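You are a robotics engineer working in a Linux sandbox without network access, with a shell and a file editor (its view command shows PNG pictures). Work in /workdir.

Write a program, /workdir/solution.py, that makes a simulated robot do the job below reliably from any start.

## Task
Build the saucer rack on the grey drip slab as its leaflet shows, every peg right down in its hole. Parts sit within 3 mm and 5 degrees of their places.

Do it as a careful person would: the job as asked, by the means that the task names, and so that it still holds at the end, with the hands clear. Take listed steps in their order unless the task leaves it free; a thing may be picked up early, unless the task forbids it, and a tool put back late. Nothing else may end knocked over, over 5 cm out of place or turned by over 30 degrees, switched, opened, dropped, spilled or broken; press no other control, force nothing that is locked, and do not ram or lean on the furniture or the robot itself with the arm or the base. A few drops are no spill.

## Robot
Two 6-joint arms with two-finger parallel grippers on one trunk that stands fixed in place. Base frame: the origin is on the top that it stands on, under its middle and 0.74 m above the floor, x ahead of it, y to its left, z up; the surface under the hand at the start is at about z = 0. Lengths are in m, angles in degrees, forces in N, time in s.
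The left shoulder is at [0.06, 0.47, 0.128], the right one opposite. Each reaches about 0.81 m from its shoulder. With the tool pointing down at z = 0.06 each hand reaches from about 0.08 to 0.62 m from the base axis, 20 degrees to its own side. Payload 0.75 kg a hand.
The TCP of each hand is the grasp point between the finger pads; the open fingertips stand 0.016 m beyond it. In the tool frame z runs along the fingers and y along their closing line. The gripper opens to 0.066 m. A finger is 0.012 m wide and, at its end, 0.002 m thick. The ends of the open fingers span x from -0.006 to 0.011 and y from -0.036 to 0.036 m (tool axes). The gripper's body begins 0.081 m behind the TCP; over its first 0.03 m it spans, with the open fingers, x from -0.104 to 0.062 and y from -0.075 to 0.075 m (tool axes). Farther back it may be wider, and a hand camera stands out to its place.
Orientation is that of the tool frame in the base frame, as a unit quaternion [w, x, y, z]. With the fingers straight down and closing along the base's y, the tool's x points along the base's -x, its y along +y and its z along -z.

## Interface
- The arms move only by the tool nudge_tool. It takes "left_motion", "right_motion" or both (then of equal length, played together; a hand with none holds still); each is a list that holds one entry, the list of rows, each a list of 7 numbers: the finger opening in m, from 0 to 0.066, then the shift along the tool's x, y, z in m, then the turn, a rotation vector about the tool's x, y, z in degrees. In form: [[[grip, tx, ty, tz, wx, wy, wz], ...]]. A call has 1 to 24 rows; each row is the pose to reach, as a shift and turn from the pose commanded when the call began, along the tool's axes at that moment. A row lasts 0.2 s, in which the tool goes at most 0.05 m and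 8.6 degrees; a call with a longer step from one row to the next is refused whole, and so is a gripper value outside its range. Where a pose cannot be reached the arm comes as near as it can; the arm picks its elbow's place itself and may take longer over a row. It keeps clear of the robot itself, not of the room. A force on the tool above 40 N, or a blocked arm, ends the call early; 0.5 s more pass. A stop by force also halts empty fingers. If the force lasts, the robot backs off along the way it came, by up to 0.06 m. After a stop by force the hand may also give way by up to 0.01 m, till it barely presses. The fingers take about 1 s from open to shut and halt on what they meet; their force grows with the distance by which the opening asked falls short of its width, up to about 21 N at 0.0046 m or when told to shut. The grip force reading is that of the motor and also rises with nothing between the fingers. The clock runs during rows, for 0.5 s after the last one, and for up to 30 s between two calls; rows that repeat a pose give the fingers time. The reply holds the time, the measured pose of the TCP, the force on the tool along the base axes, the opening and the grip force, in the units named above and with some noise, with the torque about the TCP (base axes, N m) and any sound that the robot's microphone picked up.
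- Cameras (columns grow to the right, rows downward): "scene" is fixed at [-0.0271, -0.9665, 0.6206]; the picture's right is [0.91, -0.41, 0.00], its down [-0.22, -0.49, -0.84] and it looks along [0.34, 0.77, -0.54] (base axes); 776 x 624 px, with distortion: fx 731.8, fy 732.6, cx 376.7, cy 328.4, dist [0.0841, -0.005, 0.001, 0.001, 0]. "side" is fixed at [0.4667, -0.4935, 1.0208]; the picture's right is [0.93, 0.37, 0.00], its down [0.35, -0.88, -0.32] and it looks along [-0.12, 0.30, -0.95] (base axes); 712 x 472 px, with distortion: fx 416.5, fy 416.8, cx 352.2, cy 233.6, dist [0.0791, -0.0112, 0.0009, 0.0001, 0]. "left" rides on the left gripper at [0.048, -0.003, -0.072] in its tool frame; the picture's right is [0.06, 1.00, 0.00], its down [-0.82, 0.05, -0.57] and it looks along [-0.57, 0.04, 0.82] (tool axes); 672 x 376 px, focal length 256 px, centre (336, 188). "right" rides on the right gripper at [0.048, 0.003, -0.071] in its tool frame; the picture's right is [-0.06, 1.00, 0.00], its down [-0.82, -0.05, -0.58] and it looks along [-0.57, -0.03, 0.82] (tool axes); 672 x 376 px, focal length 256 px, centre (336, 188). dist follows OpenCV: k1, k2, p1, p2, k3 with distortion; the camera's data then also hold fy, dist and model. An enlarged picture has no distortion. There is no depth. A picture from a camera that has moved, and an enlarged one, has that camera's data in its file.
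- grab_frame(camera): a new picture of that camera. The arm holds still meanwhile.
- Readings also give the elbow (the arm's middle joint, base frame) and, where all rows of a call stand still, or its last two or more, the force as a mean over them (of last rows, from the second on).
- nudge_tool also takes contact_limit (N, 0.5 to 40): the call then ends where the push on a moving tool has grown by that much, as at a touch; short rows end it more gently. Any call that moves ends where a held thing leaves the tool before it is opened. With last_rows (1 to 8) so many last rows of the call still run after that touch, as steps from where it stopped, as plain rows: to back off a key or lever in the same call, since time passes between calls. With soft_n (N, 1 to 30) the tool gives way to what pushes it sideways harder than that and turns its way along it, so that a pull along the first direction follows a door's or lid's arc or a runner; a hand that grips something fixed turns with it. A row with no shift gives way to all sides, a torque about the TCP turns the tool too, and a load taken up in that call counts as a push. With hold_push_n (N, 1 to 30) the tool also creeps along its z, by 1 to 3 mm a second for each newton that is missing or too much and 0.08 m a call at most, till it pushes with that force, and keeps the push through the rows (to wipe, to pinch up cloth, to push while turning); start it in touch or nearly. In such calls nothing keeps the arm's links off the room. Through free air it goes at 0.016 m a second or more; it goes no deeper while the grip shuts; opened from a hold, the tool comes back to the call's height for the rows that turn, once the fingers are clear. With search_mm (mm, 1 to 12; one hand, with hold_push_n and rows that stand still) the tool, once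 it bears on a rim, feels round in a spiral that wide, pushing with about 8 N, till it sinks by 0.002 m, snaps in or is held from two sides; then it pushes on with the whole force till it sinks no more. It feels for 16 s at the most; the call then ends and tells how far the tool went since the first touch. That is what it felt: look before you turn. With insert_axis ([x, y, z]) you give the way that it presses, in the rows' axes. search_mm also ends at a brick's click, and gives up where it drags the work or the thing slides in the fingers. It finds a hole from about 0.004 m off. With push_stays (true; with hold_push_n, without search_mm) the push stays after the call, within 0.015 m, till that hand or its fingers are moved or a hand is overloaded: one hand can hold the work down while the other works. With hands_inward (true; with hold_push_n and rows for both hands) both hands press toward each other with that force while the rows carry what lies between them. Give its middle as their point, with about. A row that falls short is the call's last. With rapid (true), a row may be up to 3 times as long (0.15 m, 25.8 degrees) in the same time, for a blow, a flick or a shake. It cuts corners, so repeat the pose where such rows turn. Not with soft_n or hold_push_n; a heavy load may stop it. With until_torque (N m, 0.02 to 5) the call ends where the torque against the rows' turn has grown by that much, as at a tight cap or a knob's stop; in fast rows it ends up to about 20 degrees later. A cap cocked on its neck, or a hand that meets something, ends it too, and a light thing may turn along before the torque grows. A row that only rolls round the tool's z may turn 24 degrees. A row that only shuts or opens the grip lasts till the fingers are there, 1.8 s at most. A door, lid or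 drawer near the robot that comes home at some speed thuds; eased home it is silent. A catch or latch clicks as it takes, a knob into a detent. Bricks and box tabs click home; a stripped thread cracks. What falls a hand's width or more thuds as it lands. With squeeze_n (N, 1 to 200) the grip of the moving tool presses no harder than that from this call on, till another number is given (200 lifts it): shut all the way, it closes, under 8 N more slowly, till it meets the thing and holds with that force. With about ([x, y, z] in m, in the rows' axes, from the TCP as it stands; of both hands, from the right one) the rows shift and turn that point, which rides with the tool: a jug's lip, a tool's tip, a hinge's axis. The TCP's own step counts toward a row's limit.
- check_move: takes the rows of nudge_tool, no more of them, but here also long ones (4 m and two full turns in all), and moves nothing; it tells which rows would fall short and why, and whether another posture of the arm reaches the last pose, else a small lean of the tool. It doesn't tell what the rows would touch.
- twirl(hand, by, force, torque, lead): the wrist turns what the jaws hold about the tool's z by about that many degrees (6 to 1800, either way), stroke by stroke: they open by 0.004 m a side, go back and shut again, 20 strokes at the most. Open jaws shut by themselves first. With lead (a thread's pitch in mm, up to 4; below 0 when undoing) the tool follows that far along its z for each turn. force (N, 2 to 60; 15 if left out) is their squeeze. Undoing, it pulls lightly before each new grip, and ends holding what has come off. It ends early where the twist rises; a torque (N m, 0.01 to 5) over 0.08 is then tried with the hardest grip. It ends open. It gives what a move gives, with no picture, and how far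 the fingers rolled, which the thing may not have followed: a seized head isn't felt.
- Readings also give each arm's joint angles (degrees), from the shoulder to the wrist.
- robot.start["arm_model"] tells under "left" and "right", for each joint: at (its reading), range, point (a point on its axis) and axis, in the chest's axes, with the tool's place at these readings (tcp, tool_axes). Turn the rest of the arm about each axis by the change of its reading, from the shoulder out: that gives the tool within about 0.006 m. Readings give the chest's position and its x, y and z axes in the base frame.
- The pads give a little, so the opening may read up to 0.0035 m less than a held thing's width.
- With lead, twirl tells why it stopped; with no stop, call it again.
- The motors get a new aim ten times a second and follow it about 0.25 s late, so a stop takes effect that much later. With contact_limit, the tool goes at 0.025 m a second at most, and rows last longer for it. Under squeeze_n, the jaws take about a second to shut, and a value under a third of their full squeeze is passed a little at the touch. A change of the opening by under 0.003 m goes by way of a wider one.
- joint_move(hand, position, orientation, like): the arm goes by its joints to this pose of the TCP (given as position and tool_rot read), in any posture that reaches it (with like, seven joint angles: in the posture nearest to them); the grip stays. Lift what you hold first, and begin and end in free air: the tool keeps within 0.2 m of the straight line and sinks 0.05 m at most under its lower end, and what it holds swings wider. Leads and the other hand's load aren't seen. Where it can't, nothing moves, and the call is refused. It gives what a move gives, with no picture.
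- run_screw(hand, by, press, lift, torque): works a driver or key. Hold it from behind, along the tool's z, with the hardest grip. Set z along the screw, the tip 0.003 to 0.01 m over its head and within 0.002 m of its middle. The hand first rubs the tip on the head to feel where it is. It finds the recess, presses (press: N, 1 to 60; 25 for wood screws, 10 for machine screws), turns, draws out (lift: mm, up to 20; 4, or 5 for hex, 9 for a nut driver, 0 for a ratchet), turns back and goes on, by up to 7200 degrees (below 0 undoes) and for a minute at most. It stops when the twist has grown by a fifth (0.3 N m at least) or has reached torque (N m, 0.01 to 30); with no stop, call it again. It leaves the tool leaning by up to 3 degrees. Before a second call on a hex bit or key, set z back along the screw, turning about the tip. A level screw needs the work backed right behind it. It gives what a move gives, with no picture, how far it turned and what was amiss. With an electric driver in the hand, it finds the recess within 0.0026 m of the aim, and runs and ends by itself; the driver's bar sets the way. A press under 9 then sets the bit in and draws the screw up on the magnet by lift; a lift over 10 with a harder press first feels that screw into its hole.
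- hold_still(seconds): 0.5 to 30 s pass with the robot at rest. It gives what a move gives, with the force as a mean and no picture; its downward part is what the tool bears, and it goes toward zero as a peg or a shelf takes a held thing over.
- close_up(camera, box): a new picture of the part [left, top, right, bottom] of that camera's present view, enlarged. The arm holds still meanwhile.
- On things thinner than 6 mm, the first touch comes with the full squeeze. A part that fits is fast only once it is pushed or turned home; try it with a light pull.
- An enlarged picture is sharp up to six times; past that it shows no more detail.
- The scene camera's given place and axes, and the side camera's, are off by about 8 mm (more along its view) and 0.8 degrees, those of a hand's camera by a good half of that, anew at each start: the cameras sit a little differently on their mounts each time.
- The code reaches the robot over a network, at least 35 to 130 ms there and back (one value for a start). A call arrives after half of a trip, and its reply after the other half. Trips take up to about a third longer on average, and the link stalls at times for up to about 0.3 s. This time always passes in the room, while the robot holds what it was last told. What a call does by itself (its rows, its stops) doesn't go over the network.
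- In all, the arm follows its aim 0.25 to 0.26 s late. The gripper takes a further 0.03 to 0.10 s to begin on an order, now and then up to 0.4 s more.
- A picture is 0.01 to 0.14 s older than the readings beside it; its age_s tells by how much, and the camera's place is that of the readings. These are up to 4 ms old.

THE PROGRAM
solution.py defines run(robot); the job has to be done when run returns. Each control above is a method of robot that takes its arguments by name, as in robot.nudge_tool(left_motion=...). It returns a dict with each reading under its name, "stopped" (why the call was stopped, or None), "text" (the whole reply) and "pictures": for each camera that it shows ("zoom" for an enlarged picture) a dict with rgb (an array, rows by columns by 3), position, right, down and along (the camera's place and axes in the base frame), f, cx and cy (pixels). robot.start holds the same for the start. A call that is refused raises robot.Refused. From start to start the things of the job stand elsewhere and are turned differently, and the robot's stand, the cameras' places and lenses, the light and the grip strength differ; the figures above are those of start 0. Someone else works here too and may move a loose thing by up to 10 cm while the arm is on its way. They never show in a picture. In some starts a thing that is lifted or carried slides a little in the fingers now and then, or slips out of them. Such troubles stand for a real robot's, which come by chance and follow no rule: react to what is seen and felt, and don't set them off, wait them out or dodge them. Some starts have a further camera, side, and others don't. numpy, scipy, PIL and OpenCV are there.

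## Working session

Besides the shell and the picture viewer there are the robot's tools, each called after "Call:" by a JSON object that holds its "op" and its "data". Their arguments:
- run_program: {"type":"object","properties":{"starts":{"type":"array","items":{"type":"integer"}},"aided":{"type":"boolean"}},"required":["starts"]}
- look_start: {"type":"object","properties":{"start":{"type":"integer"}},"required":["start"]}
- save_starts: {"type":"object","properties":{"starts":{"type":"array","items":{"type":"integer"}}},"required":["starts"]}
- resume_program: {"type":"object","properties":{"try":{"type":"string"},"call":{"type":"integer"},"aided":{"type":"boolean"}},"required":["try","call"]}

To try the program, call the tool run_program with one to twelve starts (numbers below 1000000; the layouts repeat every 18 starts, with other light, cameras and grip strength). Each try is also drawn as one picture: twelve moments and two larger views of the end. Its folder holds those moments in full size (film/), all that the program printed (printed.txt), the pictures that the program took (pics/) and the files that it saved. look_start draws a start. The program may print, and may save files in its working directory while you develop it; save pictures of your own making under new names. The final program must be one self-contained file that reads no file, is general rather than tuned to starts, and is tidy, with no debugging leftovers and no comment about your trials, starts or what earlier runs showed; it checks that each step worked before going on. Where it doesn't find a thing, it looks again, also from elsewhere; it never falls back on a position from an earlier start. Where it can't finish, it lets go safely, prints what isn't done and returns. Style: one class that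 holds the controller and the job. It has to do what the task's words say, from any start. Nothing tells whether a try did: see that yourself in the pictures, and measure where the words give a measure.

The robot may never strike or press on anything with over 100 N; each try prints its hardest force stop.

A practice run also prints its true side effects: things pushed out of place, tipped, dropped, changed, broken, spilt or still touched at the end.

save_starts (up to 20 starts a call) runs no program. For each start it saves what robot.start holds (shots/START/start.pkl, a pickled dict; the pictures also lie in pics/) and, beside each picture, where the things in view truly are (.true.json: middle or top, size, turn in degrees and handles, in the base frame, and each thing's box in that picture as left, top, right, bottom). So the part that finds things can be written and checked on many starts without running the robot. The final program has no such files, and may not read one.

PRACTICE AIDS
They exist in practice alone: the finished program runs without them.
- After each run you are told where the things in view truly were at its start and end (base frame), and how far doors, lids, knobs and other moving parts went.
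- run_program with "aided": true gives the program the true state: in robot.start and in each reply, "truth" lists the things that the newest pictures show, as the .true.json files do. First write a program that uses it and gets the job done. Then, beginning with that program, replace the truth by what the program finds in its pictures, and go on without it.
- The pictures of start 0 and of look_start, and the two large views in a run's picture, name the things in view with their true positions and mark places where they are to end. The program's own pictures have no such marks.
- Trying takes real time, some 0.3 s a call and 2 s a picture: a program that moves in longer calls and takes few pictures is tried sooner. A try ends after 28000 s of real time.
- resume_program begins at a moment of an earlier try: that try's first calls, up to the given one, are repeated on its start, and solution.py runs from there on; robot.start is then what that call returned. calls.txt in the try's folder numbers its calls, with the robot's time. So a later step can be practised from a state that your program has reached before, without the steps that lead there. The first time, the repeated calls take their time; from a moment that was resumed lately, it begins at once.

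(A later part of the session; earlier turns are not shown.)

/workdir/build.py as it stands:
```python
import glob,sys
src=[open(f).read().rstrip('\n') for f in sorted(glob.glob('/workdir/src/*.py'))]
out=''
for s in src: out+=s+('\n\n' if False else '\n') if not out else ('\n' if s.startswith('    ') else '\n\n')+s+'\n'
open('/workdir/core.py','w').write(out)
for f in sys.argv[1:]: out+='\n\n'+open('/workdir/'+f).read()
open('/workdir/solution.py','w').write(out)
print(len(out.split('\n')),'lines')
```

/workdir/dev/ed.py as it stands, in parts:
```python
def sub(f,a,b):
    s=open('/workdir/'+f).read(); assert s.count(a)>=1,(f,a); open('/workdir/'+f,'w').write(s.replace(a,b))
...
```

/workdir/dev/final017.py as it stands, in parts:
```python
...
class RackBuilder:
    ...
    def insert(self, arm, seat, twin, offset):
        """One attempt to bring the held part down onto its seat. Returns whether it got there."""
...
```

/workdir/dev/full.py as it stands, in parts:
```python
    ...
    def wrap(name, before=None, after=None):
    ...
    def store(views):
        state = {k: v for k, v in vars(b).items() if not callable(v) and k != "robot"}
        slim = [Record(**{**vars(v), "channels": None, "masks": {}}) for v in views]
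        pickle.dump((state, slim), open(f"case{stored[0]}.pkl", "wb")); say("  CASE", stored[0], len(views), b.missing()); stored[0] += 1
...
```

View /workdir/runs/017_start166/film.png

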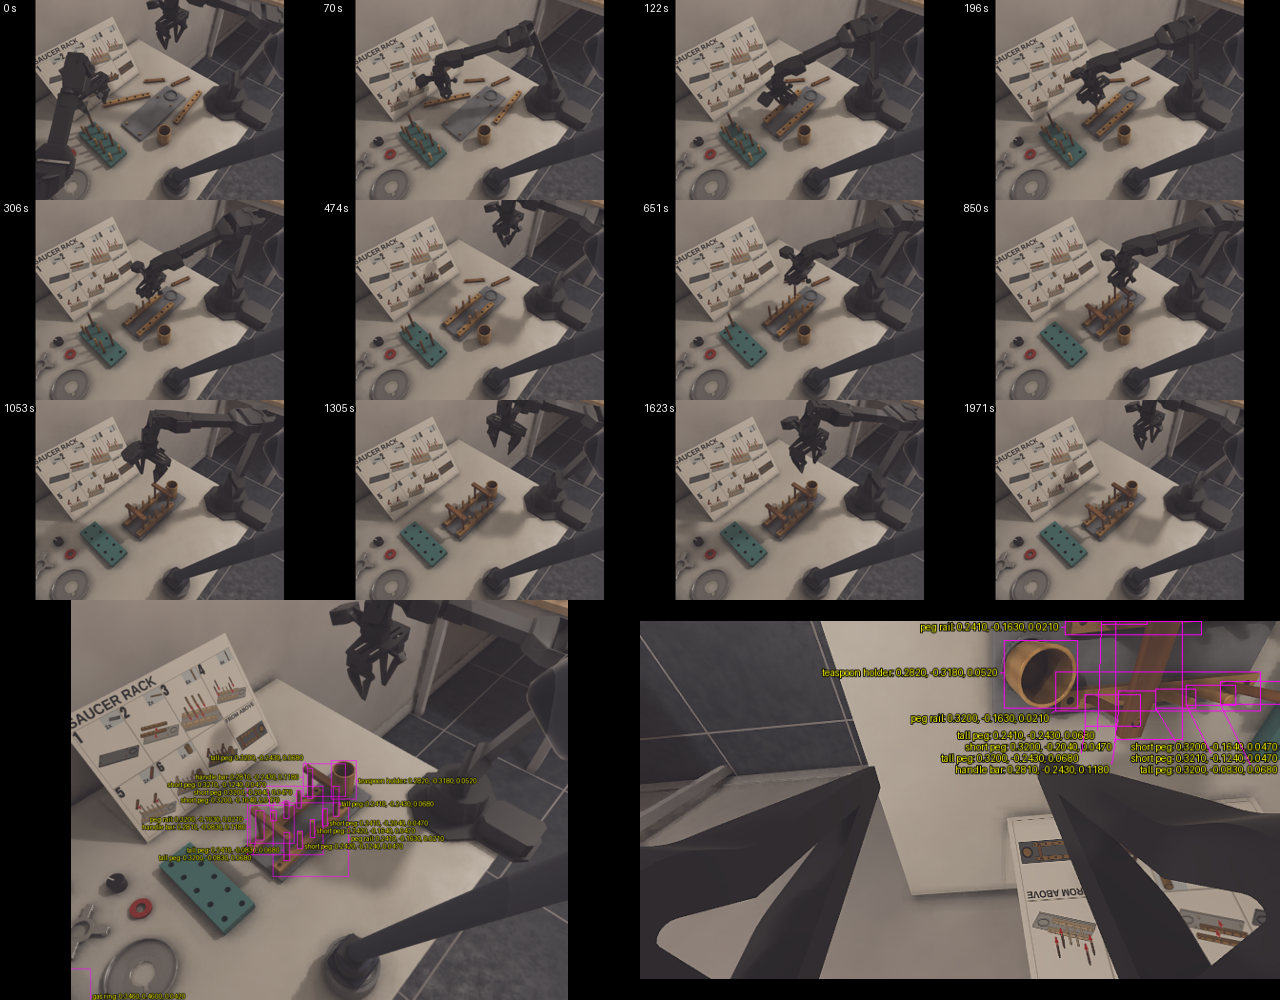

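```bash
cd /workdir; python3 - <<'E'
import cv2,glob,numpy as np
ims=[]
for s in [163,164,167,169,173,176,177,179,166,170,172,174]:
    f=sorted(glob.glob(f'runs/017_start{s}/film/*.png'))[-1]
    im=cv2.imread(f); im=cv2.resize(im,(480,386)); cv2.putText(im,str(s),(5,25),0,0.9,(255,0,255),2); ims.append(im)
m=np.vstack([np.hstack(ims[k:k+4]) for k in range(0,12,4)])
cv2.imwrite('/tmp/ends.png',m)
E
head -30 runs/017_start166/calls.txt; ls runs/017_start166/pics | head; grep -n -i "left the tool\|thud" runs/017_start170/calls.txt runs/017_start174/calls.txt | head
```

```text
1 2.3 s joint_move
2 3.7 s nudge_tool
3 6.5 s nudge_tool
4 6.6 s grab_frame
5 6.7 s grab_frame
6 9.7 s nudge_tool
7 9.7 s grab_frame
8 12.9 s nudge_tool
9 13.0 s grab_frame
10 16.0 s nudge_tool
11 16.0 s grab_frame
12 18.8 s nudge_tool
13 18.9 s grab_frame
14 23.5 s nudge_tool
15 23.6 s grab_frame
16 26.4 s nudge_tool
17 26.4 s grab_frame
18 29.4 s nudge_tool
19 29.5 s grab_frame
20 34.1 s nudge_tool
21 34.2 s grab_frame
22 38.8 s nudge_tool
23 38.8 s grab_frame
24 42.2 s nudge_tool
25 42.3 s grab_frame
26 62.8 s nudge_tool
27 67.6 s nudge_tool
28 67.7 s grab_frame
29 69.6 s nudge_tool
30 69.7 s grab_frame
000_left.json
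000_left.png
000_right.json
000_right.png
000_scene.json
000_scene.png
000_side.json
000_side.png
005_right.json
005_right.png
```

View /tmp/ends.png

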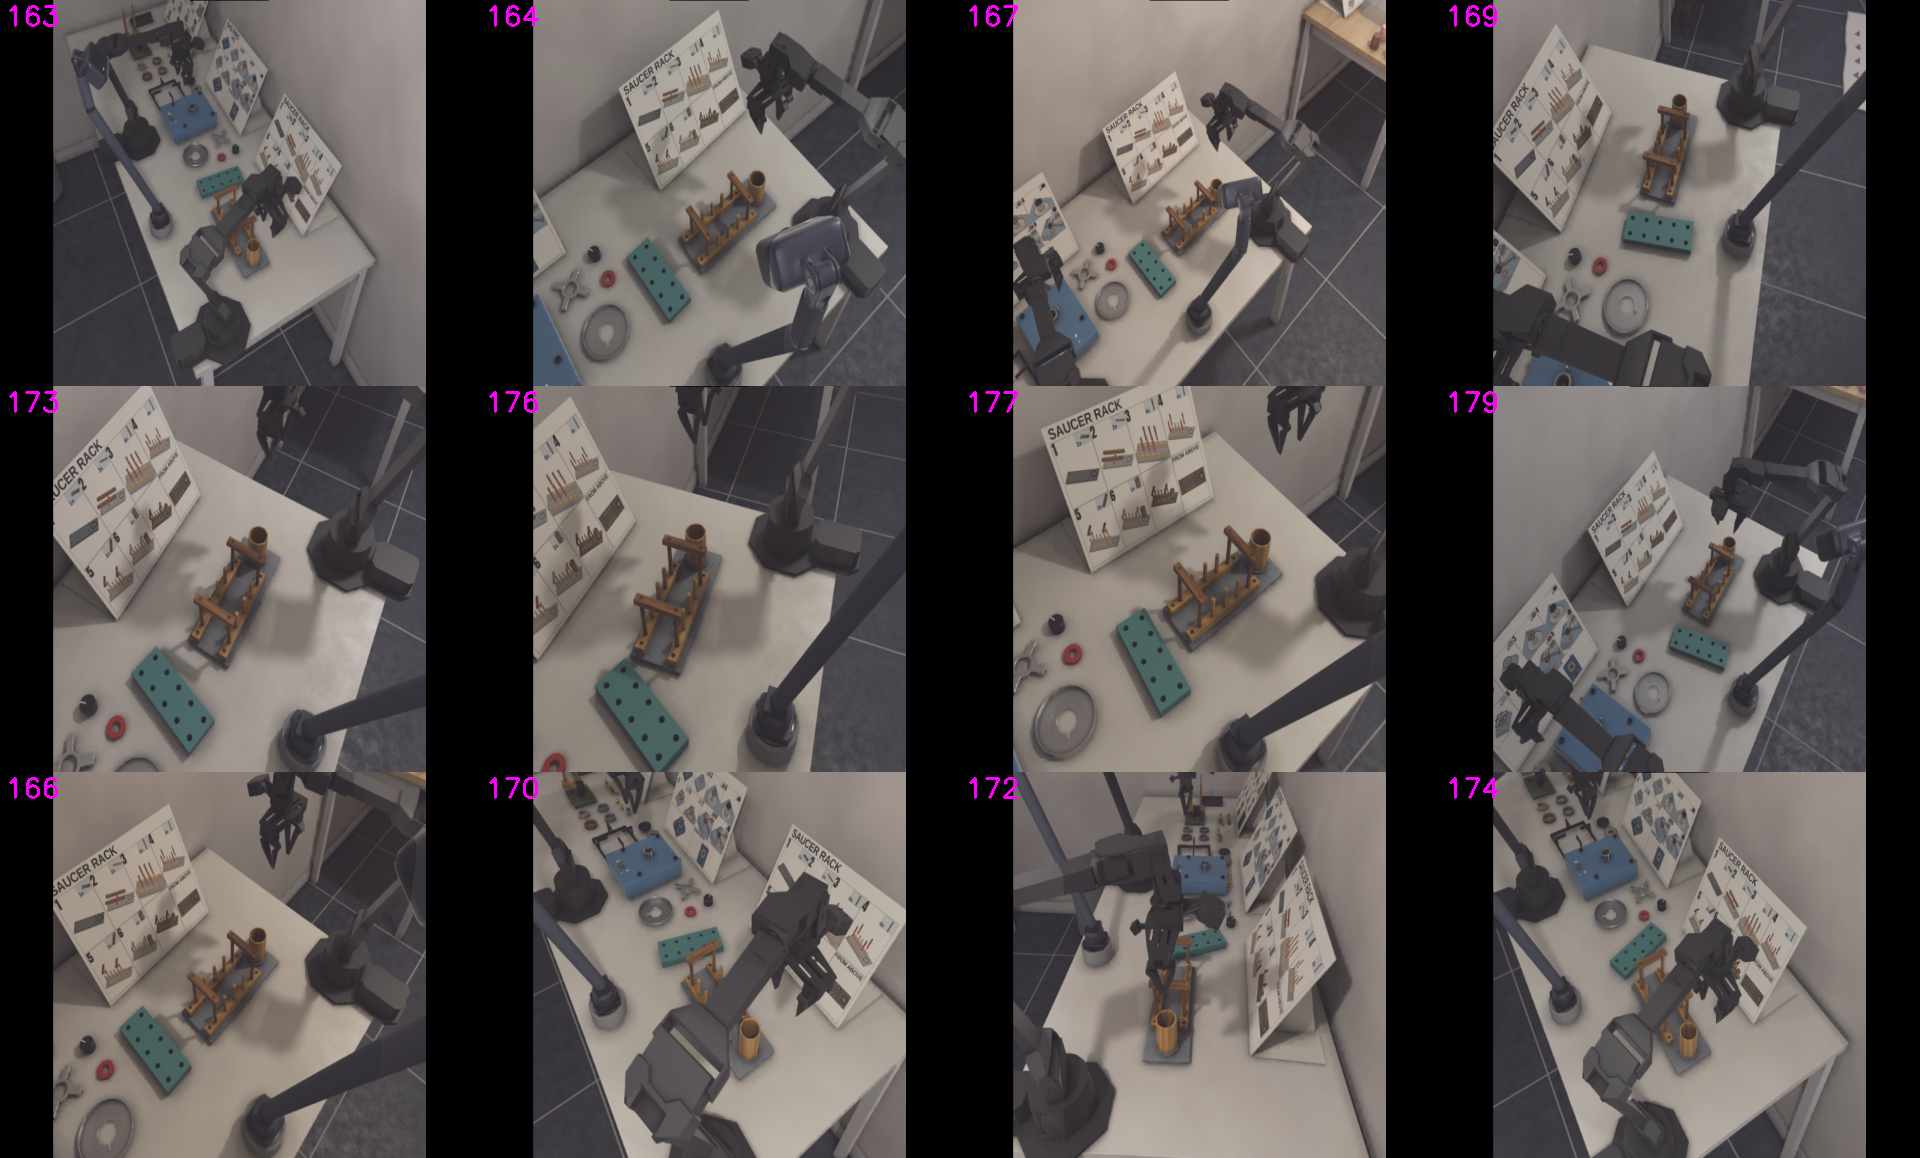

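```bash
cd /workdir; cat dev/full.py; cat dev/rec.py; cat dev/insp1.py; cat dev/bench.py | head -60; cat dev/ed.py
```

```text
import sys, builtins


def install(b, R):
    """logs the steps of a try to trace.txt and draws overlays"""
    out = open("trace.txt", "w"); U = spread(1, 1); t0 = time.time(); G = globals()
    def say(*a):
        print(f"{R.t:6.1f} c{len(R.log):<4}", *a, file=out, flush=True)
    b.say = say
    def tell(*a):
        say('PRINT', *a)
        if a[0][:3] in ('The', 'Not', 'Giv') and 'again' not in a[0]: sys.stdout.write(a[0][:200] + chr(10))
    G['print'] = lambda *a, **k: builtins.print(*a, **k) if k else tell(*a)
    def fmt(v): return "[" + " ".join(f"{x:.1f}" for x in np.ravel(v)) + "]"
    def name(p): return "None" if p is None else f"{getattr(p, 'kind', 'arm')}#{[q is p for q in b.frames].index(True)}"
    def wrap(name, before=None, after=None):
        f = getattr(b, name)
        def g(*a, **k):
            if before: before(*a, **k)
            try: r = f(*a, **k)
            except (RuntimeError, LookupError) as e:
                if not getattr(e, "told", 0): say("  !!", name, e); e.told = 1
                if type(e) not in (RuntimeError, LookupError): say(traceback.format_exc())
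                raise
            if after: after(r, *a, **k)
            return r
        setattr(b, name, g)
    def moved(r, arm, goal, speed=0, free=True, **k):
        e = b.where(arm)[:3, 3] - goal[:3, 3]; rot = Rotation.from_matrix(b.where(arm)[:3, :3] @ goal[:3, :3].T).as_rotvec()
        say("    go" if free else "    PUSH", f"z{goal[2,3]*1e3:.0f}", "err", fmt(e / MM), fmt(rot / DEG), "F", fmt(r[arm.name + "_wrist_force"]), f"gap {arm.gap*1e3:.1f}")
    wrap("go_straight", after=moved)
    wrap("travel", after=lambda r, arm, goal, *a, **k: say("    travel", arm.name, fmt(goal[:3, 3] / MM), "err", fmt((b.where(arm) - goal)[:3, 3] / MM), f"gap {arm.gap*1e3:.1f}"))
    wrap("set_grip", after=lambda r, arm, o: say("    grip", o, f"gap {arm.gap*1e3:.1f}", r[arm.name + "_finger_force"]))
    wrap("pick", before=lambda m: say("PICK", m.arm.name, name(m.part), fmt(b.where(m.part)[:3, 3] / MM), "pitch", round(np.arcsin(m.hold[0, 2]) / DEG), fmt(apply(m.hold, PAD) / MM), "yaw", round(heading(m.twin) / DEG), f"cost {m.cost:.1f} real {time.time()-t0:.0f}"))
    wrap("place", before=lambda arm, seat: say("PLACE", arm.name, seat.kind, name(seat.parent), fmt(b.place_of(seat)[:3, 3] / MM)))
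    wrap("insert", after=lambda r, arm, seat, twin, offset: say("  insert", r, fmt(offset[:2] / MM), "feet", fmt((apply(b.where(arm.held), feet_of(seat.kind)) - b.mates(seat, twin)) / MM)))
    wrap("plan", after=lambda r, arm, part, start, seat, *a: say("  plan", arm.name, name(part), seat and name(seat.parent), f"{r.cost:.2f}"))
    wrap("forget", before=lambda p: say("  FORGET", name(p), fmt(b.where(p)[:3, 3] / MM)))
    wrap("new_part", after=lambda r, *a: say("  NEW", name(r), "in", name(r.parent), fmt(to_step(b.where(r)) / U)))
    wrap("try_pose", after=lambda r, views, kind, place, *a: say("   try", kind, f"{r[0]:.2f}", fmt(to_step(r[1]) / U)))
    for n in ("search", "inspect", "recover", "ready_left", "put_aside", "lay_down", "relay", "let_go", "lift_out", "in_the_way"):
        wrap(n, before=lambda *a, n=n: say(n.upper(), f"real {time.time()-t0:.0f}"))
    slip = G["find_slip"]
    def logged(view, mount, kind, local, most):
        r = slip(view, mount, kind, local, most)
        say(f"     slip gain {r[1]:.1f}", fmt(to_step(pose(-PAD) @ r[0] @ inverse(local) @ pose(PAD)) / U), "JUMP" * bool(r[1] > 5))
        return r
    G["find_slip"] = logged
    count = [0]; before = {}
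    def taken(view, arm, box=None, scale=1.0):
        count[0] += 1; view.number, view.zoom, view.scale = count[0], box, scale
        view.png = list(R.log[-1][2]["pictures"].values())[0]["rgb"]; view.truth = R.log[-1][2].get("truth")
    wrap("take_view", after=taken)
    def pre(views):
        before.clear(); before.update({(id(v), id(p)): inverse(b.camera_of(v)) @ b.where(p) for p in b.parts for v in views})
    def looked(r, views):
        for view in views: draw(view)
    def draw(view):
        arm, txt = view.arm, []
        rgb = cv2.imdecode(view.png, 1)
        im = cv2.resize(np.clip(255 * (0.85 * rgb[..., ::-1] / arm.white.mean()) ** 0.8, 0, 255).astype(np.uint8), None, fx=1.5, fy=1.5, interpolation=cv2.INTER_CUBIC)
        for p in b.parts:
            s = b.edge_samples(view, p)
            if len(s[0]) < 6: continue
            seen = inverse(b.camera_of(view)) @ b.where(p)
            ok = b.measure(view, p, s, np.zeros((6, 6)))[2]
            for q, good in zip(project(view, apply(seen, s[0])), ok):
                cv2.circle(im, tuple(int(round(v)) for v in (q + 0.5) * 1.5 / view.scale - 0.5), 1, (0, 255, 0) if good else (0, 0, 255), -1)
            d = to_step(inverse(before[id(view), id(p)]) @ seen) / U
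            if p is arm.held: txt.insert(0, f"HELD {ok.mean():.2f}/{len(ok)} d{fmt(d)} sd{fmt(np.sqrt(np.diag(b.covariance)[p.slot]) / U)}")
            elif (ok.mean() < 0.5 and len(ok) > 14) or np.abs(d[:3]).max() > 1.5: txt.append(f"{name(p)} {ok.mean():.2f}/{len(ok)} d{fmt(d[:3])}")
        say(f"    look{view.number}", "zoom" if view.zoom else "", "; ".join(txt))
        cv2.imwrite(f"look{view.number:03d}.jpg", im)
    wrap("absorb", before=pre, after=looked)
    stored = [0]
    def store(views):
        state = {k: v for k, v in vars(b).items() if not callable(v) and k != "robot"}
        slim = [Record(**{**vars(v), "channels": None, "masks": {}}) for v in views]
        pickle.dump((state, slim), open(f"case{stored[0]}.pkl", "wb")); say("  CASE", stored[0], len(views), b.missing()); stored[0] += 1
    wrap("recognise", before=store)


def run(robot):
    R = Recorder(robot); b = RackBuilder(R); install(b, R); globals().get('extra', lambda *a: 0)(b, R)
    try:
        b.run()
    except Exception:
        b.say(traceback.format_exc()); builtins.print(traceback.format_exc()[-300:])
    for k, p in enumerate(b.parts):
        b.say("end", k, p.kind, (to_step(inverse(b.where(b.slab)) @ b.where(p)) / spread(1, 1)).round(1))
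    b.say("offsets", b.right.offsets / DEG, "band", b.right.band / DEG)
    R.dump()
import pickle, time, traceback
np.set_printoptions(precision=2, suppress=True, linewidth=200)


class Recorder:
    def __init__(s, robot):
        s.r, s.start, s.log, s.Refused = robot, robot.start, [], robot.Refused
        s.t = 0.0

    def __getattr__(s, name):
        def call(**kw):
            reply = getattr(s.r, name)(**kw)
            r = dict(reply)
            r["pictures"] = {k: {**p, "rgb": cv2.imencode(".png", p["rgb"])[1]} for k, p in reply.get("pictures", {}).items()}
            s.log.append((name, kw, r))
            s.t = reply.get("time_s", s.t)
            return reply
        return call

    def dump(s, extra=None):
        pickle.dump(dict(start=s.start, log=s.log, extra=extra), open("log.pkl", "wb"))
from held2 import *
for run in sys.argv[1:]:
    L=pickle.load(open(f'/workdir/runs/{run}/log.pkl','rb'))['log']
    tag,k,st=[s for s in pickle.load(open(f'/workdir/runs/{run}/snaps.pkl','rb')) if s[0]=='inspect'][0]
    b=restore(st); views=[]
    while len(views)<3:
        n,kw,r=L[k]; k+=1
        if n=='nudge_tool': b.take_reading(b.right,r)
        if n=='grab_frame':
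            r['pictures']['right']['rgb']=cv2.imdecode(r['pictures']['right']['rgb'],1)
            b.robot=Record(grab_frame=lambda **kw:r,Refused=KeyboardInterrupt); views.append(b.take_view(b.right))
    b.set_grip=lambda *a:0; b.view_from=lambda *a:views; b.inspect()
    print(run,[s.kind for s in b.empty_seats()],b.missing())
    for s in b.seats:
        p=min(b.known(s.kind),key=lambda p:apart(b.where(p),b.place_of(s))[0]); o=inverse(b.place_of(s))@b.where(p)
        print('  ',s.kind,o[:3,3]/MM,round(lean_of(o)/DEG,1),round(b.agreement(views,p,-1),2),end=';')
    print()
"""runs recognise on stored cases"""
from off import *
import os
def case(name):
    if ':' in name:
        run,j=name.split(':'); state,views=pickle.load(open(f'/workdir/runs/{run}/case{j}.pkl','rb')); b=object.__new__(RackBuilder); vars(b).update(state); T={}
        n=int(run.split('start')[1])%18; y0=-0.25 if n in (2,5,16) else -0.3 if n==17 else -0.2
        for v in views:
            v.rgb=cv2.imdecode(v.png,1); v.channels=make_view(dict(rgb=v.rgb,f=v.focal,cx=0,cy=0),v.arm.white).channels
            for t in (v.truth['things'] if isinstance(v.truth,dict) else v.truth or []): T[t['name'],tuple(np.round(t['centre'],2))]=t
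        return b,views,list(T.values()),y0
    b,views,T,y0=pickle.load(open(f'/workdir/cases/{name}.pkl','rb'))
    for v in views:
        v.channels=make_view(dict(rgb=v.rgb,f=v.focal,cx=0,cy=0),v.arm.white).channels
    for a in (b.left,b.right): vars(a).setdefault('width',0)
    return b,views,T,y0
def gauge(b,y0): return flat(0.281,y0,0,-90*DEG)@inverse(b.where(b.slab))
def tell(b,views,T,old,y0):
    G=gauge(b,y0); out=''
    for p in b.parts:
        if any(p is o for o in old): continue
        est=G@b.where(p); c=apply(est,np.mean(bounds(p.kind),0)); t=min(T,key=lambda t:np.linalg.norm(t['centre']-c))
        out+=f"\n      {p.kind} in {getattr(p.parent,'kind',None)} {(c*1e3).round()} lean {lean_of(est)/DEG:.0f} agree {b.agreement(views,p):.2f} | err {((c-t['centre'])*1e3).round(1)} tilt {t['tilt']}"+(f" axis {est[:3,2]}" if p.kind=='cup' else '')
    return out[6:]
if __name__=='__main__':
    for name in [a for a in sys.argv[1:] if ':' in a] or sorted(f[:-4] for f in os.listdir('/workdir/cases') if any(a in f for a in sys.argv[1:])):
        b,views,T,y0=case(name); old=list(b.parts); t0=time.time()
        for n in sorted({11,len(views)}):
            b.recognise(views[:n])
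            if not b.missing(): break
        print(name,n,b.missing() or '',f'{time.time()-t0:.0f}s',tell(b,views[:n],T,old,y0),flush=True)
def sub(f,a,b):
    s=open('/workdir/'+f).read(); assert s.count(a)>=1,(f,a); open('/workdir/'+f,'w').write(s.replace(a,b))
def cut(f,a,b):
    s=open('/workdir/'+f).read(); i=s.index(a); return s[i:s.index(b,i)] if b else s[i:]
def swap(f,a,b,new): sub(f,cut(f,a,b),new)
A,B,C,D,E,F=['src/'+n for n in ('a_base.py','b_class.py','c_see.py','d_find.py','e_plan.py','f_job.py')]; H='dev/full.py'
```

```bash
cd /workdir; awk '$2>920 && $2<1080' runs/017_start166/calls.txt | head -120 | tr '\n' ';'; ls runs/017_start166/pics | grep png | tr '\n' ' ' | cut -c1-6000
```

```text
608 920.6 s nudge_tool;609 925.6 s nudge_tool;610 925.6 s grab_frame;611 928.6 s nudge_tool;612 928.7 s grab_frame;613 931.9 s nudge_tool;614 932.0 s grab_frame;615 935.0 s nudge_tool;616 935.0 s grab_frame;617 937.8 s nudge_tool;618 937.9 s grab_frame;619 942.7 s nudge_tool;620 942.8 s grab_frame;621 945.8 s nudge_tool;622 945.8 s grab_frame;623 948.8 s nudge_tool;624 948.9 s grab_frame;625 953.5 s nudge_tool;626 953.5 s grab_frame;627 958.2 s nudge_tool;628 958.2 s grab_frame;629 961.6 s nudge_tool;630 961.7 s grab_frame;631 973.2 s nudge_tool;632 973.3 s grab_frame;633 977.9 s nudge_tool;634 978.0 s grab_frame;635 980.8 s nudge_tool;636 980.8 s grab_frame;637 983.8 s nudge_tool;638 983.9 s grab_frame;639 986.9 s nudge_tool;640 986.9 s grab_frame;641 992.0 s nudge_tool;642 992.0 s grab_frame;643 995.0 s nudge_tool;644 995.1 s grab_frame;645 997.9 s nudge_tool;646 998.0 s grab_frame;647 1001.2 s nudge_tool;648 1001.2 s grab_frame;649 1006.7 s nudge_tool;650 1009.0 s nudge_tool;651 1009.1 s grab_frame;652 1014.5 s nudge_tool;653 1016.7 s nudge_tool;654 1016.7 s grab_frame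;655 1036.3 s hold_still;656 1037.9 s hold_still;657 1039.3 s nudge_tool;658 1043.3 s nudge_tool;659 1043.3 s grab_frame;660 1046.3 s nudge_tool;661 1046.4 s grab_frame;662 1049.6 s nudge_tool;663 1049.7 s grab_frame;664 1052.7 s nudge_tool;665 1052.7 s grab_frame;666 1055.5 s nudge_tool;667 1055.6 s grab_frame;668 1060.4 s nudge_tool;669 1060.5 s grab_frame;670 1063.3 s nudge_tool;671 1063.3 s grab_frame;672 1066.3 s nudge_tool;673 1066.4 s grab_frame;674 1071.0 s nudge_tool;675 1071.1 s grab_frame;676 1075.7 s nudge_tool;677 1075.7 s grab_frame;678 1079.1 s nudge_tool;679 1079.2 s grab_frame;000_left.png 000_right.png 000_scene.png 000_side.png 005_right.png 006_right.png 008_right.png 011_right.png 013_right.png 016_right.png 018_right.png 021_right.png 023_right.png 026_right.png 028_right.png 031_right.png 035_right.png 038_right.png 043_right.png 045_right.png 048_right.png 059_right.png 061_right.png 066_right.png 069_right.png 071_right.png 078_right.png 081_right.png 083_right.png 092_right.png 095_right.png 097_right.png 099_right.png 1001_right.png 1003_right.png 1005_right.png 1008_right.png 1012_right.png 1017_right.png 1019_right.png 1021_right.png 1023_right.png 1025_right.png 1027_right.png 1029_right.png 1031_right.png 1033_right.png 1035_right.png 1037_right.png 1039_right.png 1041_right.png 1043_right.png 1045_right.png 1048_right.png 1050_right.png 1052_right.png 1054_right.png 1056_right.png 1059_right.png 1062_right.png 1067_right.png 1069_right.png 1071_right.png 1073_right.png 1075_right.png 1077_right.png 1079_right.png 1081_right.png 1083_right.png 1085_right.png 1087_right.png 1090_right.png 1092_right.png 1094_right.png 1096_right.png 1098_right.png 1100_right.png 1102_right.png 1104_right.png 1106_right.png 1109_right.png 110_right.png 1112_right.png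 112_right.png 117_right.png 120_right.png 122_right.png 131_right.png 132_zoom.png 134_right.png 135_zoom.png 137_right.png 138_zoom.png 148_right.png 149_zoom.png 152_right.png 153_zoom.png 157_right.png 160_right.png 162_right.png 168_right.png 169_zoom.png 172_right.png 173_zoom.png 175_right.png 176_zoom.png 183_right.png 184_zoom.png 186_right.png 187_zoom.png 191_right.png 194_right.png 196_right.png 202_right.png 203_zoom.png 206_right.png 207_zoom.png 209_right.png 210_zoom.png 216_right.png 217_zoom.png 220_right.png 221_zoom.png 223_right.png 224_zoom.png 226_right.png 227_zoom.png 230_right.png 231_zoom.png 233_right.png 234_zoom.png 239_right.png 241_right.png 243_right.png 248_right.png 249_zoom.png 252_right.png 253_zoom.png 255_right.png 256_zoom.png 259_right.png 260_zoom.png 262_right.png 263_zoom.png 266_right.png 267_zoom.png 269_right.png 270_zoom.png 273_right.png 274_zoom.png 276_right.png 277_zoom.png 281_right.png 284_right.png 290_right.png 292_right.png 294_right.png 297_right.png 299_right.png 301_right.png 303_right.png 305_right.png 307_right.png 310_right.png 312_right.png 317_right.png 319_right.png 327_right.png 328_zoom.png 332_right.png 333_zoom.png 335_right.png 336_zoom.png 340_right.png 341_zoom.png 343_right.png 344_zoom.png 348_right.png 353_left.png 354_left.png 356_left.png 358_left.png 360_left.png 364_left.png 366_left.png 374_left.png 375_zoom.png 377_left.png 378_zoom.png 380_left.png 381_zoom.png 391_left.png 392_zoom.png 394_left.png 395_zoom.png 399_left.png 402_right.png 405_right.png 410_right.png 411_zoom.png 413_right.png 414_zoom.png 416_right.png 417_zoom.png 421_right.png 422_zoom.png 424_right.png 425_zoom.png 429_right.png 432_right.png 434_right.png 441_right.png 442_zoom.png 444_right.png 445_zoom.png 447_right.png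 448_zoom.png 456_right.png 457_zoom.png 459_right.png 460_zoom.png 464_right.png 466_right.png 468_right.png 472_right.png 473_zoom.png 475_right.png 476_zoom.png 479_right.png 480_zoom.png 483_right.png 484_zoom.png 486_right.png 487_zoom.png 491_right.png 493_right.png 495_right.png 503_right.png 504_zoom.png 507_right.png 508_zoom.png 510_right.png 511_zoom.png 520_right.png 521_zoom.png 523_right.png 524_zoom.png 528_right.png 530_right.png 532_right.png 543_right.png 544_zoom.png 546_right.png 547_zoom.png 549_right.png 550_zoom.png 553_right.png 554_zoom.png 556_right.png 557_zoom.png 561_right.png 565_right.png 567_right.png 572_right.png 574_right.png 576_right.png 588_right.png 590_right.png 595_right.png 597_right.png 599_right.png 605_right.png 607_right.png 609_right.png 621_right.png 623_right.png 627_right.png 630_right.png 632_right.png 636_right.png 639_right.png 641_right.png 644_right.png 646_right.png 651_right.png 654_right.png 656_right.png 659_right.png 662_right.png 664_right.png 666_right.png 668_right.png 670_right.png 672_right.png 675_right.png 677_right.png 679_right.png 681_right.png 683_right.png 685_right.png 687_right.png 689_right.png 691_right.png 693_right.png 695_right.png 697_right.png 700_right.png 702_right.png 705_right.png 708_right.png 713_right.png 715_right.png 717_right.png 720_right.png 722_right.png 724_right.png 726_right.png 728_right.png 730_right.png 732_right.png 734_right.png 736_right.png 738_right.png 740_right.png 742_right.png 744_right.png 747_right.png 749_right.png 751_right.png 753_right.png 756_right.png 759_right.png 764_right.png 766_right.png 768_right.png 770_right.png 773_right.png 775_right.png 777_right.png 779_right.png 781_right.png 783_right.png 785_right.png 787_right.png 789_right.png 791_right.png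 793_right.png 795_right.png 797_right.png 799_right.png 801_right.png 804_right.png 807_right.png 810_right.png 815_right.png 817_right.png 819_right.png 821_right.png 823_right.png 825_right.png 827_right.png 829_right.png 832_right.png 834_right.png 836_right.png 838_right.png 840_right.png 842_right.png 844_right.png 846_right.png 848_right.png 850_right.png 852_right.png 854_right.png 857_right.png 860_right.png 866_right.png 868_right.png 870_right.png 872_right.png 874_right.png 876_right.png 878_right.png 880_right.png 882_right.png 884_right.png 886_right.png 888_right.png 890_right.png 892_right.png 894_right.png 896_right.png 899_right.png 901_right.png 903_right.png 905_right.png 908_right.png 911_right.png 916_right.png 918_right.png 920_right.png 922_right.png 924_right.png 926_right.png 928_right.png 930_right.png 933_right.png 935_right.png 937_right.png 939_right.png 941_right.png 943_right.png 945_right.png 947_right.png 949_right.png 951_right.png 953_right.png 955_right.png 958_right.png 961_right.png 967_right.png 969_right.png 971_right.png 973_right.png 975_right.png 977_right.png 979_right.png 981_right.png 983_right.png 985_right.png 987_right
```

```bash
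cd /workdir; python3 - <<'E'
import sys; sys.path.insert(0,'dev')
from ed import *
sub(H,'''    wrap("recognise", before=store)''','''    wrap("recognise", before=store)
    wrap("review", before=lambda views: store(views) if len(views) <= 3 else None)''')
E
python3 build.py dev/rec.py dev/full.py
```

```text
2109 lines
```

Call:
{"op": "run_program", "data": {"starts": [166,177], "aided": true}}

```text
start 166: the program ran to its end; ended at 1034 s after 630 calls; force stops 0; side effects: none; picture: runs/018_start166/film.png
truly, at the start (base frame, m): peg rail middle [0.18, -0.322, 0.009], turned 96.0 degrees; peg rail middle [0.425, -0.157, 0.009], turned 58.0 degrees; tall peg middle [0.375, 0.093, 0.062], turned 89.0 degrees; tall peg middle [0.417, 0.048, 0.062], turned 89.0 degrees; short peg middle [0.243, 0.096, 0.041], turned 89.0 degrees; short peg middle [0.33, 0.05, 0.041], turned 89.0 degrees; short peg middle [0.242, 0.052, 0.041], turned 89.0 degrees; short peg middle [0.331, 0.094, 0.041], turned 89.0 degrees; short peg middle [0.374, 0.049, 0.041], turned 89.0 degrees; short peg middle [0.419, 0.092, 0.041], turned 89.0 degrees; tall peg middle [0.287, 0.095, 0.062], turned 89.0 degrees; tall peg middle [0.286, 0.051, 0.062], turned 89.0 degrees; handle bar middle [0.31, -0.433, 0.006], turned -108.0 degrees; handle bar middle [0.414, -0.345, 0.006], turned -132.0 degrees; teaspoon holder middle [0.154, -0.114, 0.04], turned 130.0 degrees; peg holder middle [0.33, 0.072, 0.011], turned -91.0 degrees
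truly, at the end (base frame, m): peg rail middle [0.321, -0.165, 0.021], turned 90.0 degrees; peg rail middle [0.242, -0.165, 0.021], turned 90.0 degrees; tall peg middle [0.242, -0.245, 0.068], turned 0.0 degrees; tall peg middle [0.242, -0.084, 0.068], turned 29.0 degrees; short peg middle [0.32, -0.164, 0.047], turned 45.0 degrees; short peg middle [0.321, -0.204, 0.047], turned 75.0 degrees; short peg middle [0.321, -0.124, 0.047], turned 60.0 degrees; short peg middle [0.242, -0.164, 0.047], turned 15.0 degrees; short peg middle [0.242, -0.124, 0.047], turned 30.0 degrees; short peg middle [0.242, -0.204, 0.047], turned 121.0 degrees; tall peg middle [0.32, -0.245, 0.068], turned 15.0 degrees; tall peg middle [0.321, -0.084, 0.068], turned 15.0 degrees; handle bar middle [0.281, -0.244, 0.118], turned 180.0 degrees; handle bar middle [0.281, -0.085, 0.118], turned -180.0 degrees; teaspoon holder middle [0.281, -0.319, 0.052], turned 102.0 degrees; gas ring middle [0.346, 0.46, 0.042], turned -90.0 degrees
The rack is built.

start 177: the program ran to its end; ended at 963 s after 592 calls; force stops 0; side effects: none; picture: runs/018_start177/film.png
truly, at the start (base frame, m): peg rail middle [0.498, 0.125, 0.009], turned -179.0 degrees; peg rail middle [0.418, -0.146, 0.009], turned -84.0 degrees; tall peg middle [0.308, 0.062, 0.062], turned 86.0 degrees; tall peg middle [0.349, 0.016, 0.062], turned 86.0 degrees; short peg middle [0.176, 0.071, 0.041], turned 86.0 degrees; short peg middle [0.261, 0.022, 0.041], turned 86.0 degrees; short peg middle [0.173, 0.027, 0.041], turned 86.0 degrees; short peg middle [0.264, 0.065, 0.041], turned 86.0 degrees; short peg middle [0.305, 0.019, 0.041], turned 86.0 degrees; short peg middle [0.352,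 0.059, 0.041], turned 86.0 degrees; tall peg middle [0.22, 0.068, 0.062], turned 86.0 degrees; tall peg middle [0.217, 0.025, 0.062], turned 86.0 degrees; handle bar middle [0.406, -0.385, 0.006], turned -142.0 degrees; handle bar middle [0.49, -0.475, 0.006], turned -167.0 degrees; teaspoon holder middle [0.243, -0.418, 0.04], turned -168.0 degrees; peg holder middle [0.263, 0.043, 0.011], turned -94.0 degrees
truly, at the end (base frame, m): peg rail middle [0.321, -0.163, 0.021], turned -90.0 degrees; peg rail middle [0.242, -0.163, 0.021], turned -90.0 degrees; tall peg middle [0.241, -0.243, 0.068], turned 15.0 degrees; tall peg middle [0.32, -0.083, 0.068], turned 30.0 degrees; short peg middle [0.322, -0.203, 0.047], turned 60.0 degrees; short peg middle [0.321, -0.124, 0.047], turned 60.0 degrees; short peg middle [0.322, -0.164, 0.047], turned 60.0 degrees; short peg middle [0.241, -0.124, 0.047], turned 75.0 degrees; short peg middle [0.241, -0.163, 0.047], turned 45.0 degrees; short peg middle [0.242, -0.203, 0.047], turned 2.0 degrees; tall peg middle [0.241, -0.083, 0.068], turned 15.0 degrees; tall peg middle [0.321, -0.243, 0.068], turned 16.0 degrees; handle bar middle [0.281, -0.083, 0.118], turned 180.0 degrees; handle bar middle [0.281, -0.244, 0.118], turned 180.0 degrees; teaspoon holder middle [0.28, -0.317, 0.052], turned -138.0 degrees; gas ring middle [0.346, 0.46, 0.042], turned -90.0 degrees
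The rack is built.
```

```bash
cd /workdir; grep -n "PRINT\|FORGET\|NEW\|CASE\|SEARCH\|INSPECT\|!!" runs/018_start166/trace.txt | cut -c1-200 | tail -60; grep -n -A8 INSPECT runs/018_start166/trace.txt | cut -c1-260; tail -22 runs/018_start166/trace.txt
```

```text
1:   0.0 c0    SEARCH real 0
14:  42.3 c25     CASE 0 11 ['holder', 'rail', 'rail', 'cup', 'bar', 'bar', 'tall peg', 'tall peg', 'tall peg', 'tall peg', 'short peg', 'short peg', 'short peg', 'short peg', 'short peg', 'short peg'
15:  42.3 c25     NEW slab#5 in None [294.0 -236.0 0.0 -0.0 -0.0 -90.0]
16:  42.3 c25     NEW pins#6 in slab#5 [294.0 -236.0 0.0 -0.0 -0.0 -90.0]
29:  42.3 c25     NEW holder#7 in None [334.0 78.0 0.0 0.0 0.0 0.0]
30:  42.3 c25     NEW rail#8 in None [432.0 -150.0 0.0 0.0 0.0 60.0]
31:  42.3 c25     NEW rail#9 in None [190.0 -318.0 0.0 0.0 0.0 97.5]
32:  42.3 c25     NEW cup#10 in None [160.0 -110.0 0.0 0.0 0.0 0.0]
33:  42.3 c25     NEW bar#11 in None [320.0 -426.0 0.0 0.0 0.0 72.5]
34:  42.3 c25     NEW bar#12 in None [424.0 -338.0 0.0 0.0 0.0 47.5]
48:  42.3 c25     NEW tall peg#13 in holder#7 [421.8 54.8 6.0 0.0 0.0 -0.5]
51:  42.3 c25     NEW tall peg#14 in holder#7 [290.2 99.9 6.0 0.0 0.0 -0.5]
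54:  42.3 c25     NEW tall peg#15 in holder#7 [289.8 55.9 6.0 0.0 0.0 -0.5]
57:  42.3 c25     NEW tall peg#16 in holder#7 [378.2 99.2 6.0 0.0 0.0 -0.5]
58:  42.3 c25     NEW short peg#17 in holder#7 [333.8 55.6 6.0 0.0 0.0 -0.5]
59:  42.3 c25     NEW short peg#18 in holder#7 [334.2 99.6 6.0 0.0 0.0 -0.5]
60:  42.3 c25     NEW short peg#19 in holder#7 [422.2 98.8 6.0 0.0 0.0 -0.5]
61:  42.3 c25     NEW short peg#20 in holder#7 [246.2 100.3 6.0 0.0 0.0 -0.5]
62:  42.3 c25     NEW short peg#21 in holder#7 [245.8 56.3 6.0 0.0 0.0 -0.5]
63:  42.3 c25     NEW short peg#22 in holder#7 [377.8 55.2 6.0 0.0 0.0 -0.5]
506: 510.5 c335  PRINT The tall peg has not gone in; trying again.
588: 592.9 c396    FORGET holder#7 [331.3 73.6 -0.1]
589: 592.9 c396    !! pick the holder is not where it should be
590: 592.9 c396  PRINT Setback: the holder is not where it should be.
593: 598.6 c399  SEARCH real 778
606: 641.2 c422    CASE 1 11 ['holder', 'tall peg', 'tall peg']
618: 641.2 c422    NEW holder#24 in None [330.0 74.0 0.0 0.0 0.0 0.0]
630: 641.2 c422    NEW tall peg#25 in holder#24 [419.4 52.5 6.0 -0.0 0.0 0.5]
631: 641.2 c422    NEW tall peg#26 in holder#24 [375.0 96.1 6.0 -0.0 0.0 0.5]
687: 703.7 c456    FORGET tall peg#25 [245.6 -81.0 12.0]
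688: 703.7 c456    !! place the tall peg is not where it should be
689: 703.7 c456  PRINT Setback: the tall peg is not where it should be.
692: 709.8 c459  SEARCH real 910
705: 751.1 c482    CASE 2 11 ['tall peg']
738: 808.1 c506    CASE 3 22 ['tall peg']
761: 808.1 c506    NEW tall peg#27 in slab#5 [244.9 -80.7 12.0 0.0 -0.0 -89.0]
934:1008.9 c621  INSPECT real 1314
939:1027.2 c629    CASE 4 3 []
946:1033.6 c630  PRINT The rack is built.
934:1008.9 c621  INSPECT real 1314
935-1010.9 c622      grip 0.066 gap 66.0 0.0
936-1014.7 c623      travel right [256.9 -195.9 220.0] err [0.1 -0.3 -0.4] gap 66.0
937-1019.4 c625      travel right [286.9 -135.9 220.0] err [-1.6 1.6 -0.9] gap 66.0
938-1027.2 c628      travel right [286.9 -255.9 220.0] err [-0.7 -0.3 -0.8] gap 66.0
939-1027.2 c629    CASE 4 3 []
940-1027.2 c629      look241  
941-1027.2 c629      look242  
942-1027.2 c629      look243  
1027.2 c629  LET_GO real 1332
1033.6 c630      travel right [300.0 -399.7 270.0] err [0.9 -0.1 1.0] gap 66.0
1033.6 c630  PRINT The rack is built.
1033.6 c630  end 0 slab [0. 0. 0. 0. 0. 0.]
1033.6 c630  end 1 pins [0. 0. 0. 0. 0. 0.]
1033.6 c630  end 2 rail [ -35.6  -39.3   12.3    0.     0.3 -179.9]
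1033.6 c630  end 3 rail [ -35.6   39.7   12.1   -0.2    0.2 -179.9]
1033.6 c630  end 4 cup [118.8  -0.3  12.3  -0.   -0.1 135. ]
1033.6 c630  end 5 bar [ 44.    0.  111.4  -0.1   0.1  90.1]
1033.6 c630  end 6 bar [-115.6    0.2  111.8    0.2   -0.    89.9]
1033.6 c630  end 7 tall peg [44.9 39.2 11.9  0.1 -0.  90. ]
1033.6 c630  end 8 tall peg [-116.3   39.5   12.     0.    -0.    90. ]
1033.6 c630  end 9 short peg [ 3.8 39.8 11.6 -0.  -0.4 90. ]
1033.6 c630  end 10 short peg [-36.3 -38.8  11.8   0.1   0.   90. ]
1033.6 c630  end 11 short peg [  4.3 -39.5  11.7  -0.1   0.   90. ]
1033.6 c630  end 12 short peg [-36.   39.4  12.    0.2  -0.1  90. ]
1033.6 c630  end 13 short peg [-75.8  39.7  11.8   0.2  -0.1  90. ]
1033.6 c630  end 14 short peg [-76.1 -39.   11.8  -0.1  -0.1  90. ]
1033.6 c630  end 15 holder [-268.4   49.    -0.1   -0.     0.    89.4]
1033.6 c630  end 16 tall peg [ 44.7 -39.1  12.   -0.   -0.   90. ]
1033.6 c630  end 17 tall peg [-116.4  -39.2   12.     0.    -0.     0. ]
1033.6 c630  offsets [ 0.1  -0.11 -0.25  2.93 -2.54 -1.66] band [0.24 0.39 0.44 0.24 0.04 0.43]
```

```bash
cd /workdir; grep -n "PRINT\|FORGET\|CASE\|SEARCH\|INSPECT\|!!" runs/018_start177/trace.txt | cut -c1-200 | tail -40; grep -h -A7 INSPECT runs/016_start*/trace.txt | grep look | cut -c1-200
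```

```text
1:   0.0 c0    SEARCH real 0
15:  46.3 c25     CASE 0 11 ['holder', 'rail', 'rail', 'cup', 'bar', 'bar', 'tall peg', 'tall peg', 'tall peg', 'tall peg', 'short peg', 'short peg', 'short peg', 'short peg', 'short peg', 'short peg'
282: 319.4 c174  PRINT The short peg has not gone in; trying again.
521: 575.4 c352  PRINT The tall peg has not gone in; trying again.
757: 851.3 c531  PRINT The bar has not gone in; trying again.
825: 936.9 c583  INSPECT real 1243
830: 956.0 c591    CASE 1 3 []
837: 962.7 c592  PRINT The rack is built.
 802.0 c506      look182  
 802.0 c506      look183  
 802.0 c506      look184  
 745.0 c480      look182  
 745.0 c480      look183  slab#5 0.36/42 d[-0.1 -0.2 0.0]
 745.0 c480      look184  slab#5 0.48/52 d[0.1 0.2 0.0]
 795.0 c512      look199  
 795.0 c512      look200  slab#5 0.18/45 d[-0.1 -0.1 -0.0]
 795.0 c512      look201  slab#5 0.36/56 d[0.1 0.1 -0.0]
 747.2 c499      look198  
 747.2 c499      look199  
 747.2 c499      look200  
 728.0 c493      look190  
 728.0 c493      look191  
 728.0 c493      look192  slab#5 0.39/49 d[-0.1 0.1 0.0]
 741.2 c487      look184  
 741.2 c487      look185  
 741.2 c487      look186  
 781.9 c502      look199  
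 781.9 c502      look200  slab#5 0.45/42 d[0.1 -0.1 -0.0]
 781.9 c502      look201  slab#5 0.45/53 d[-0.1 0.0 -0.0]
 899.5 c551      look211  
 899.5 c551      look212  slab#5 0.21/38 d[0.1 -0.2 0.2]
 899.5 c551      look213  slab#5 0.36/53 d[-0.1 0.2 0.2]
 921.2 c593      look219  
 921.2 c593      look220  
 921.2 c593      look221  
 794.6 c522      look198  
 794.6 c522      look199  slab#5 0.35/40 d[0.2 -0.1 0.0]
 794.6 c522      look200  slab#5 0.29/51 d[-0.2 0.1 0.0]
 816.6 c500      look194  
 816.6 c500      look195  
 816.6 c500      look196  slab#5 0.48/54 d[-0.2 -0.1 0.1]
```

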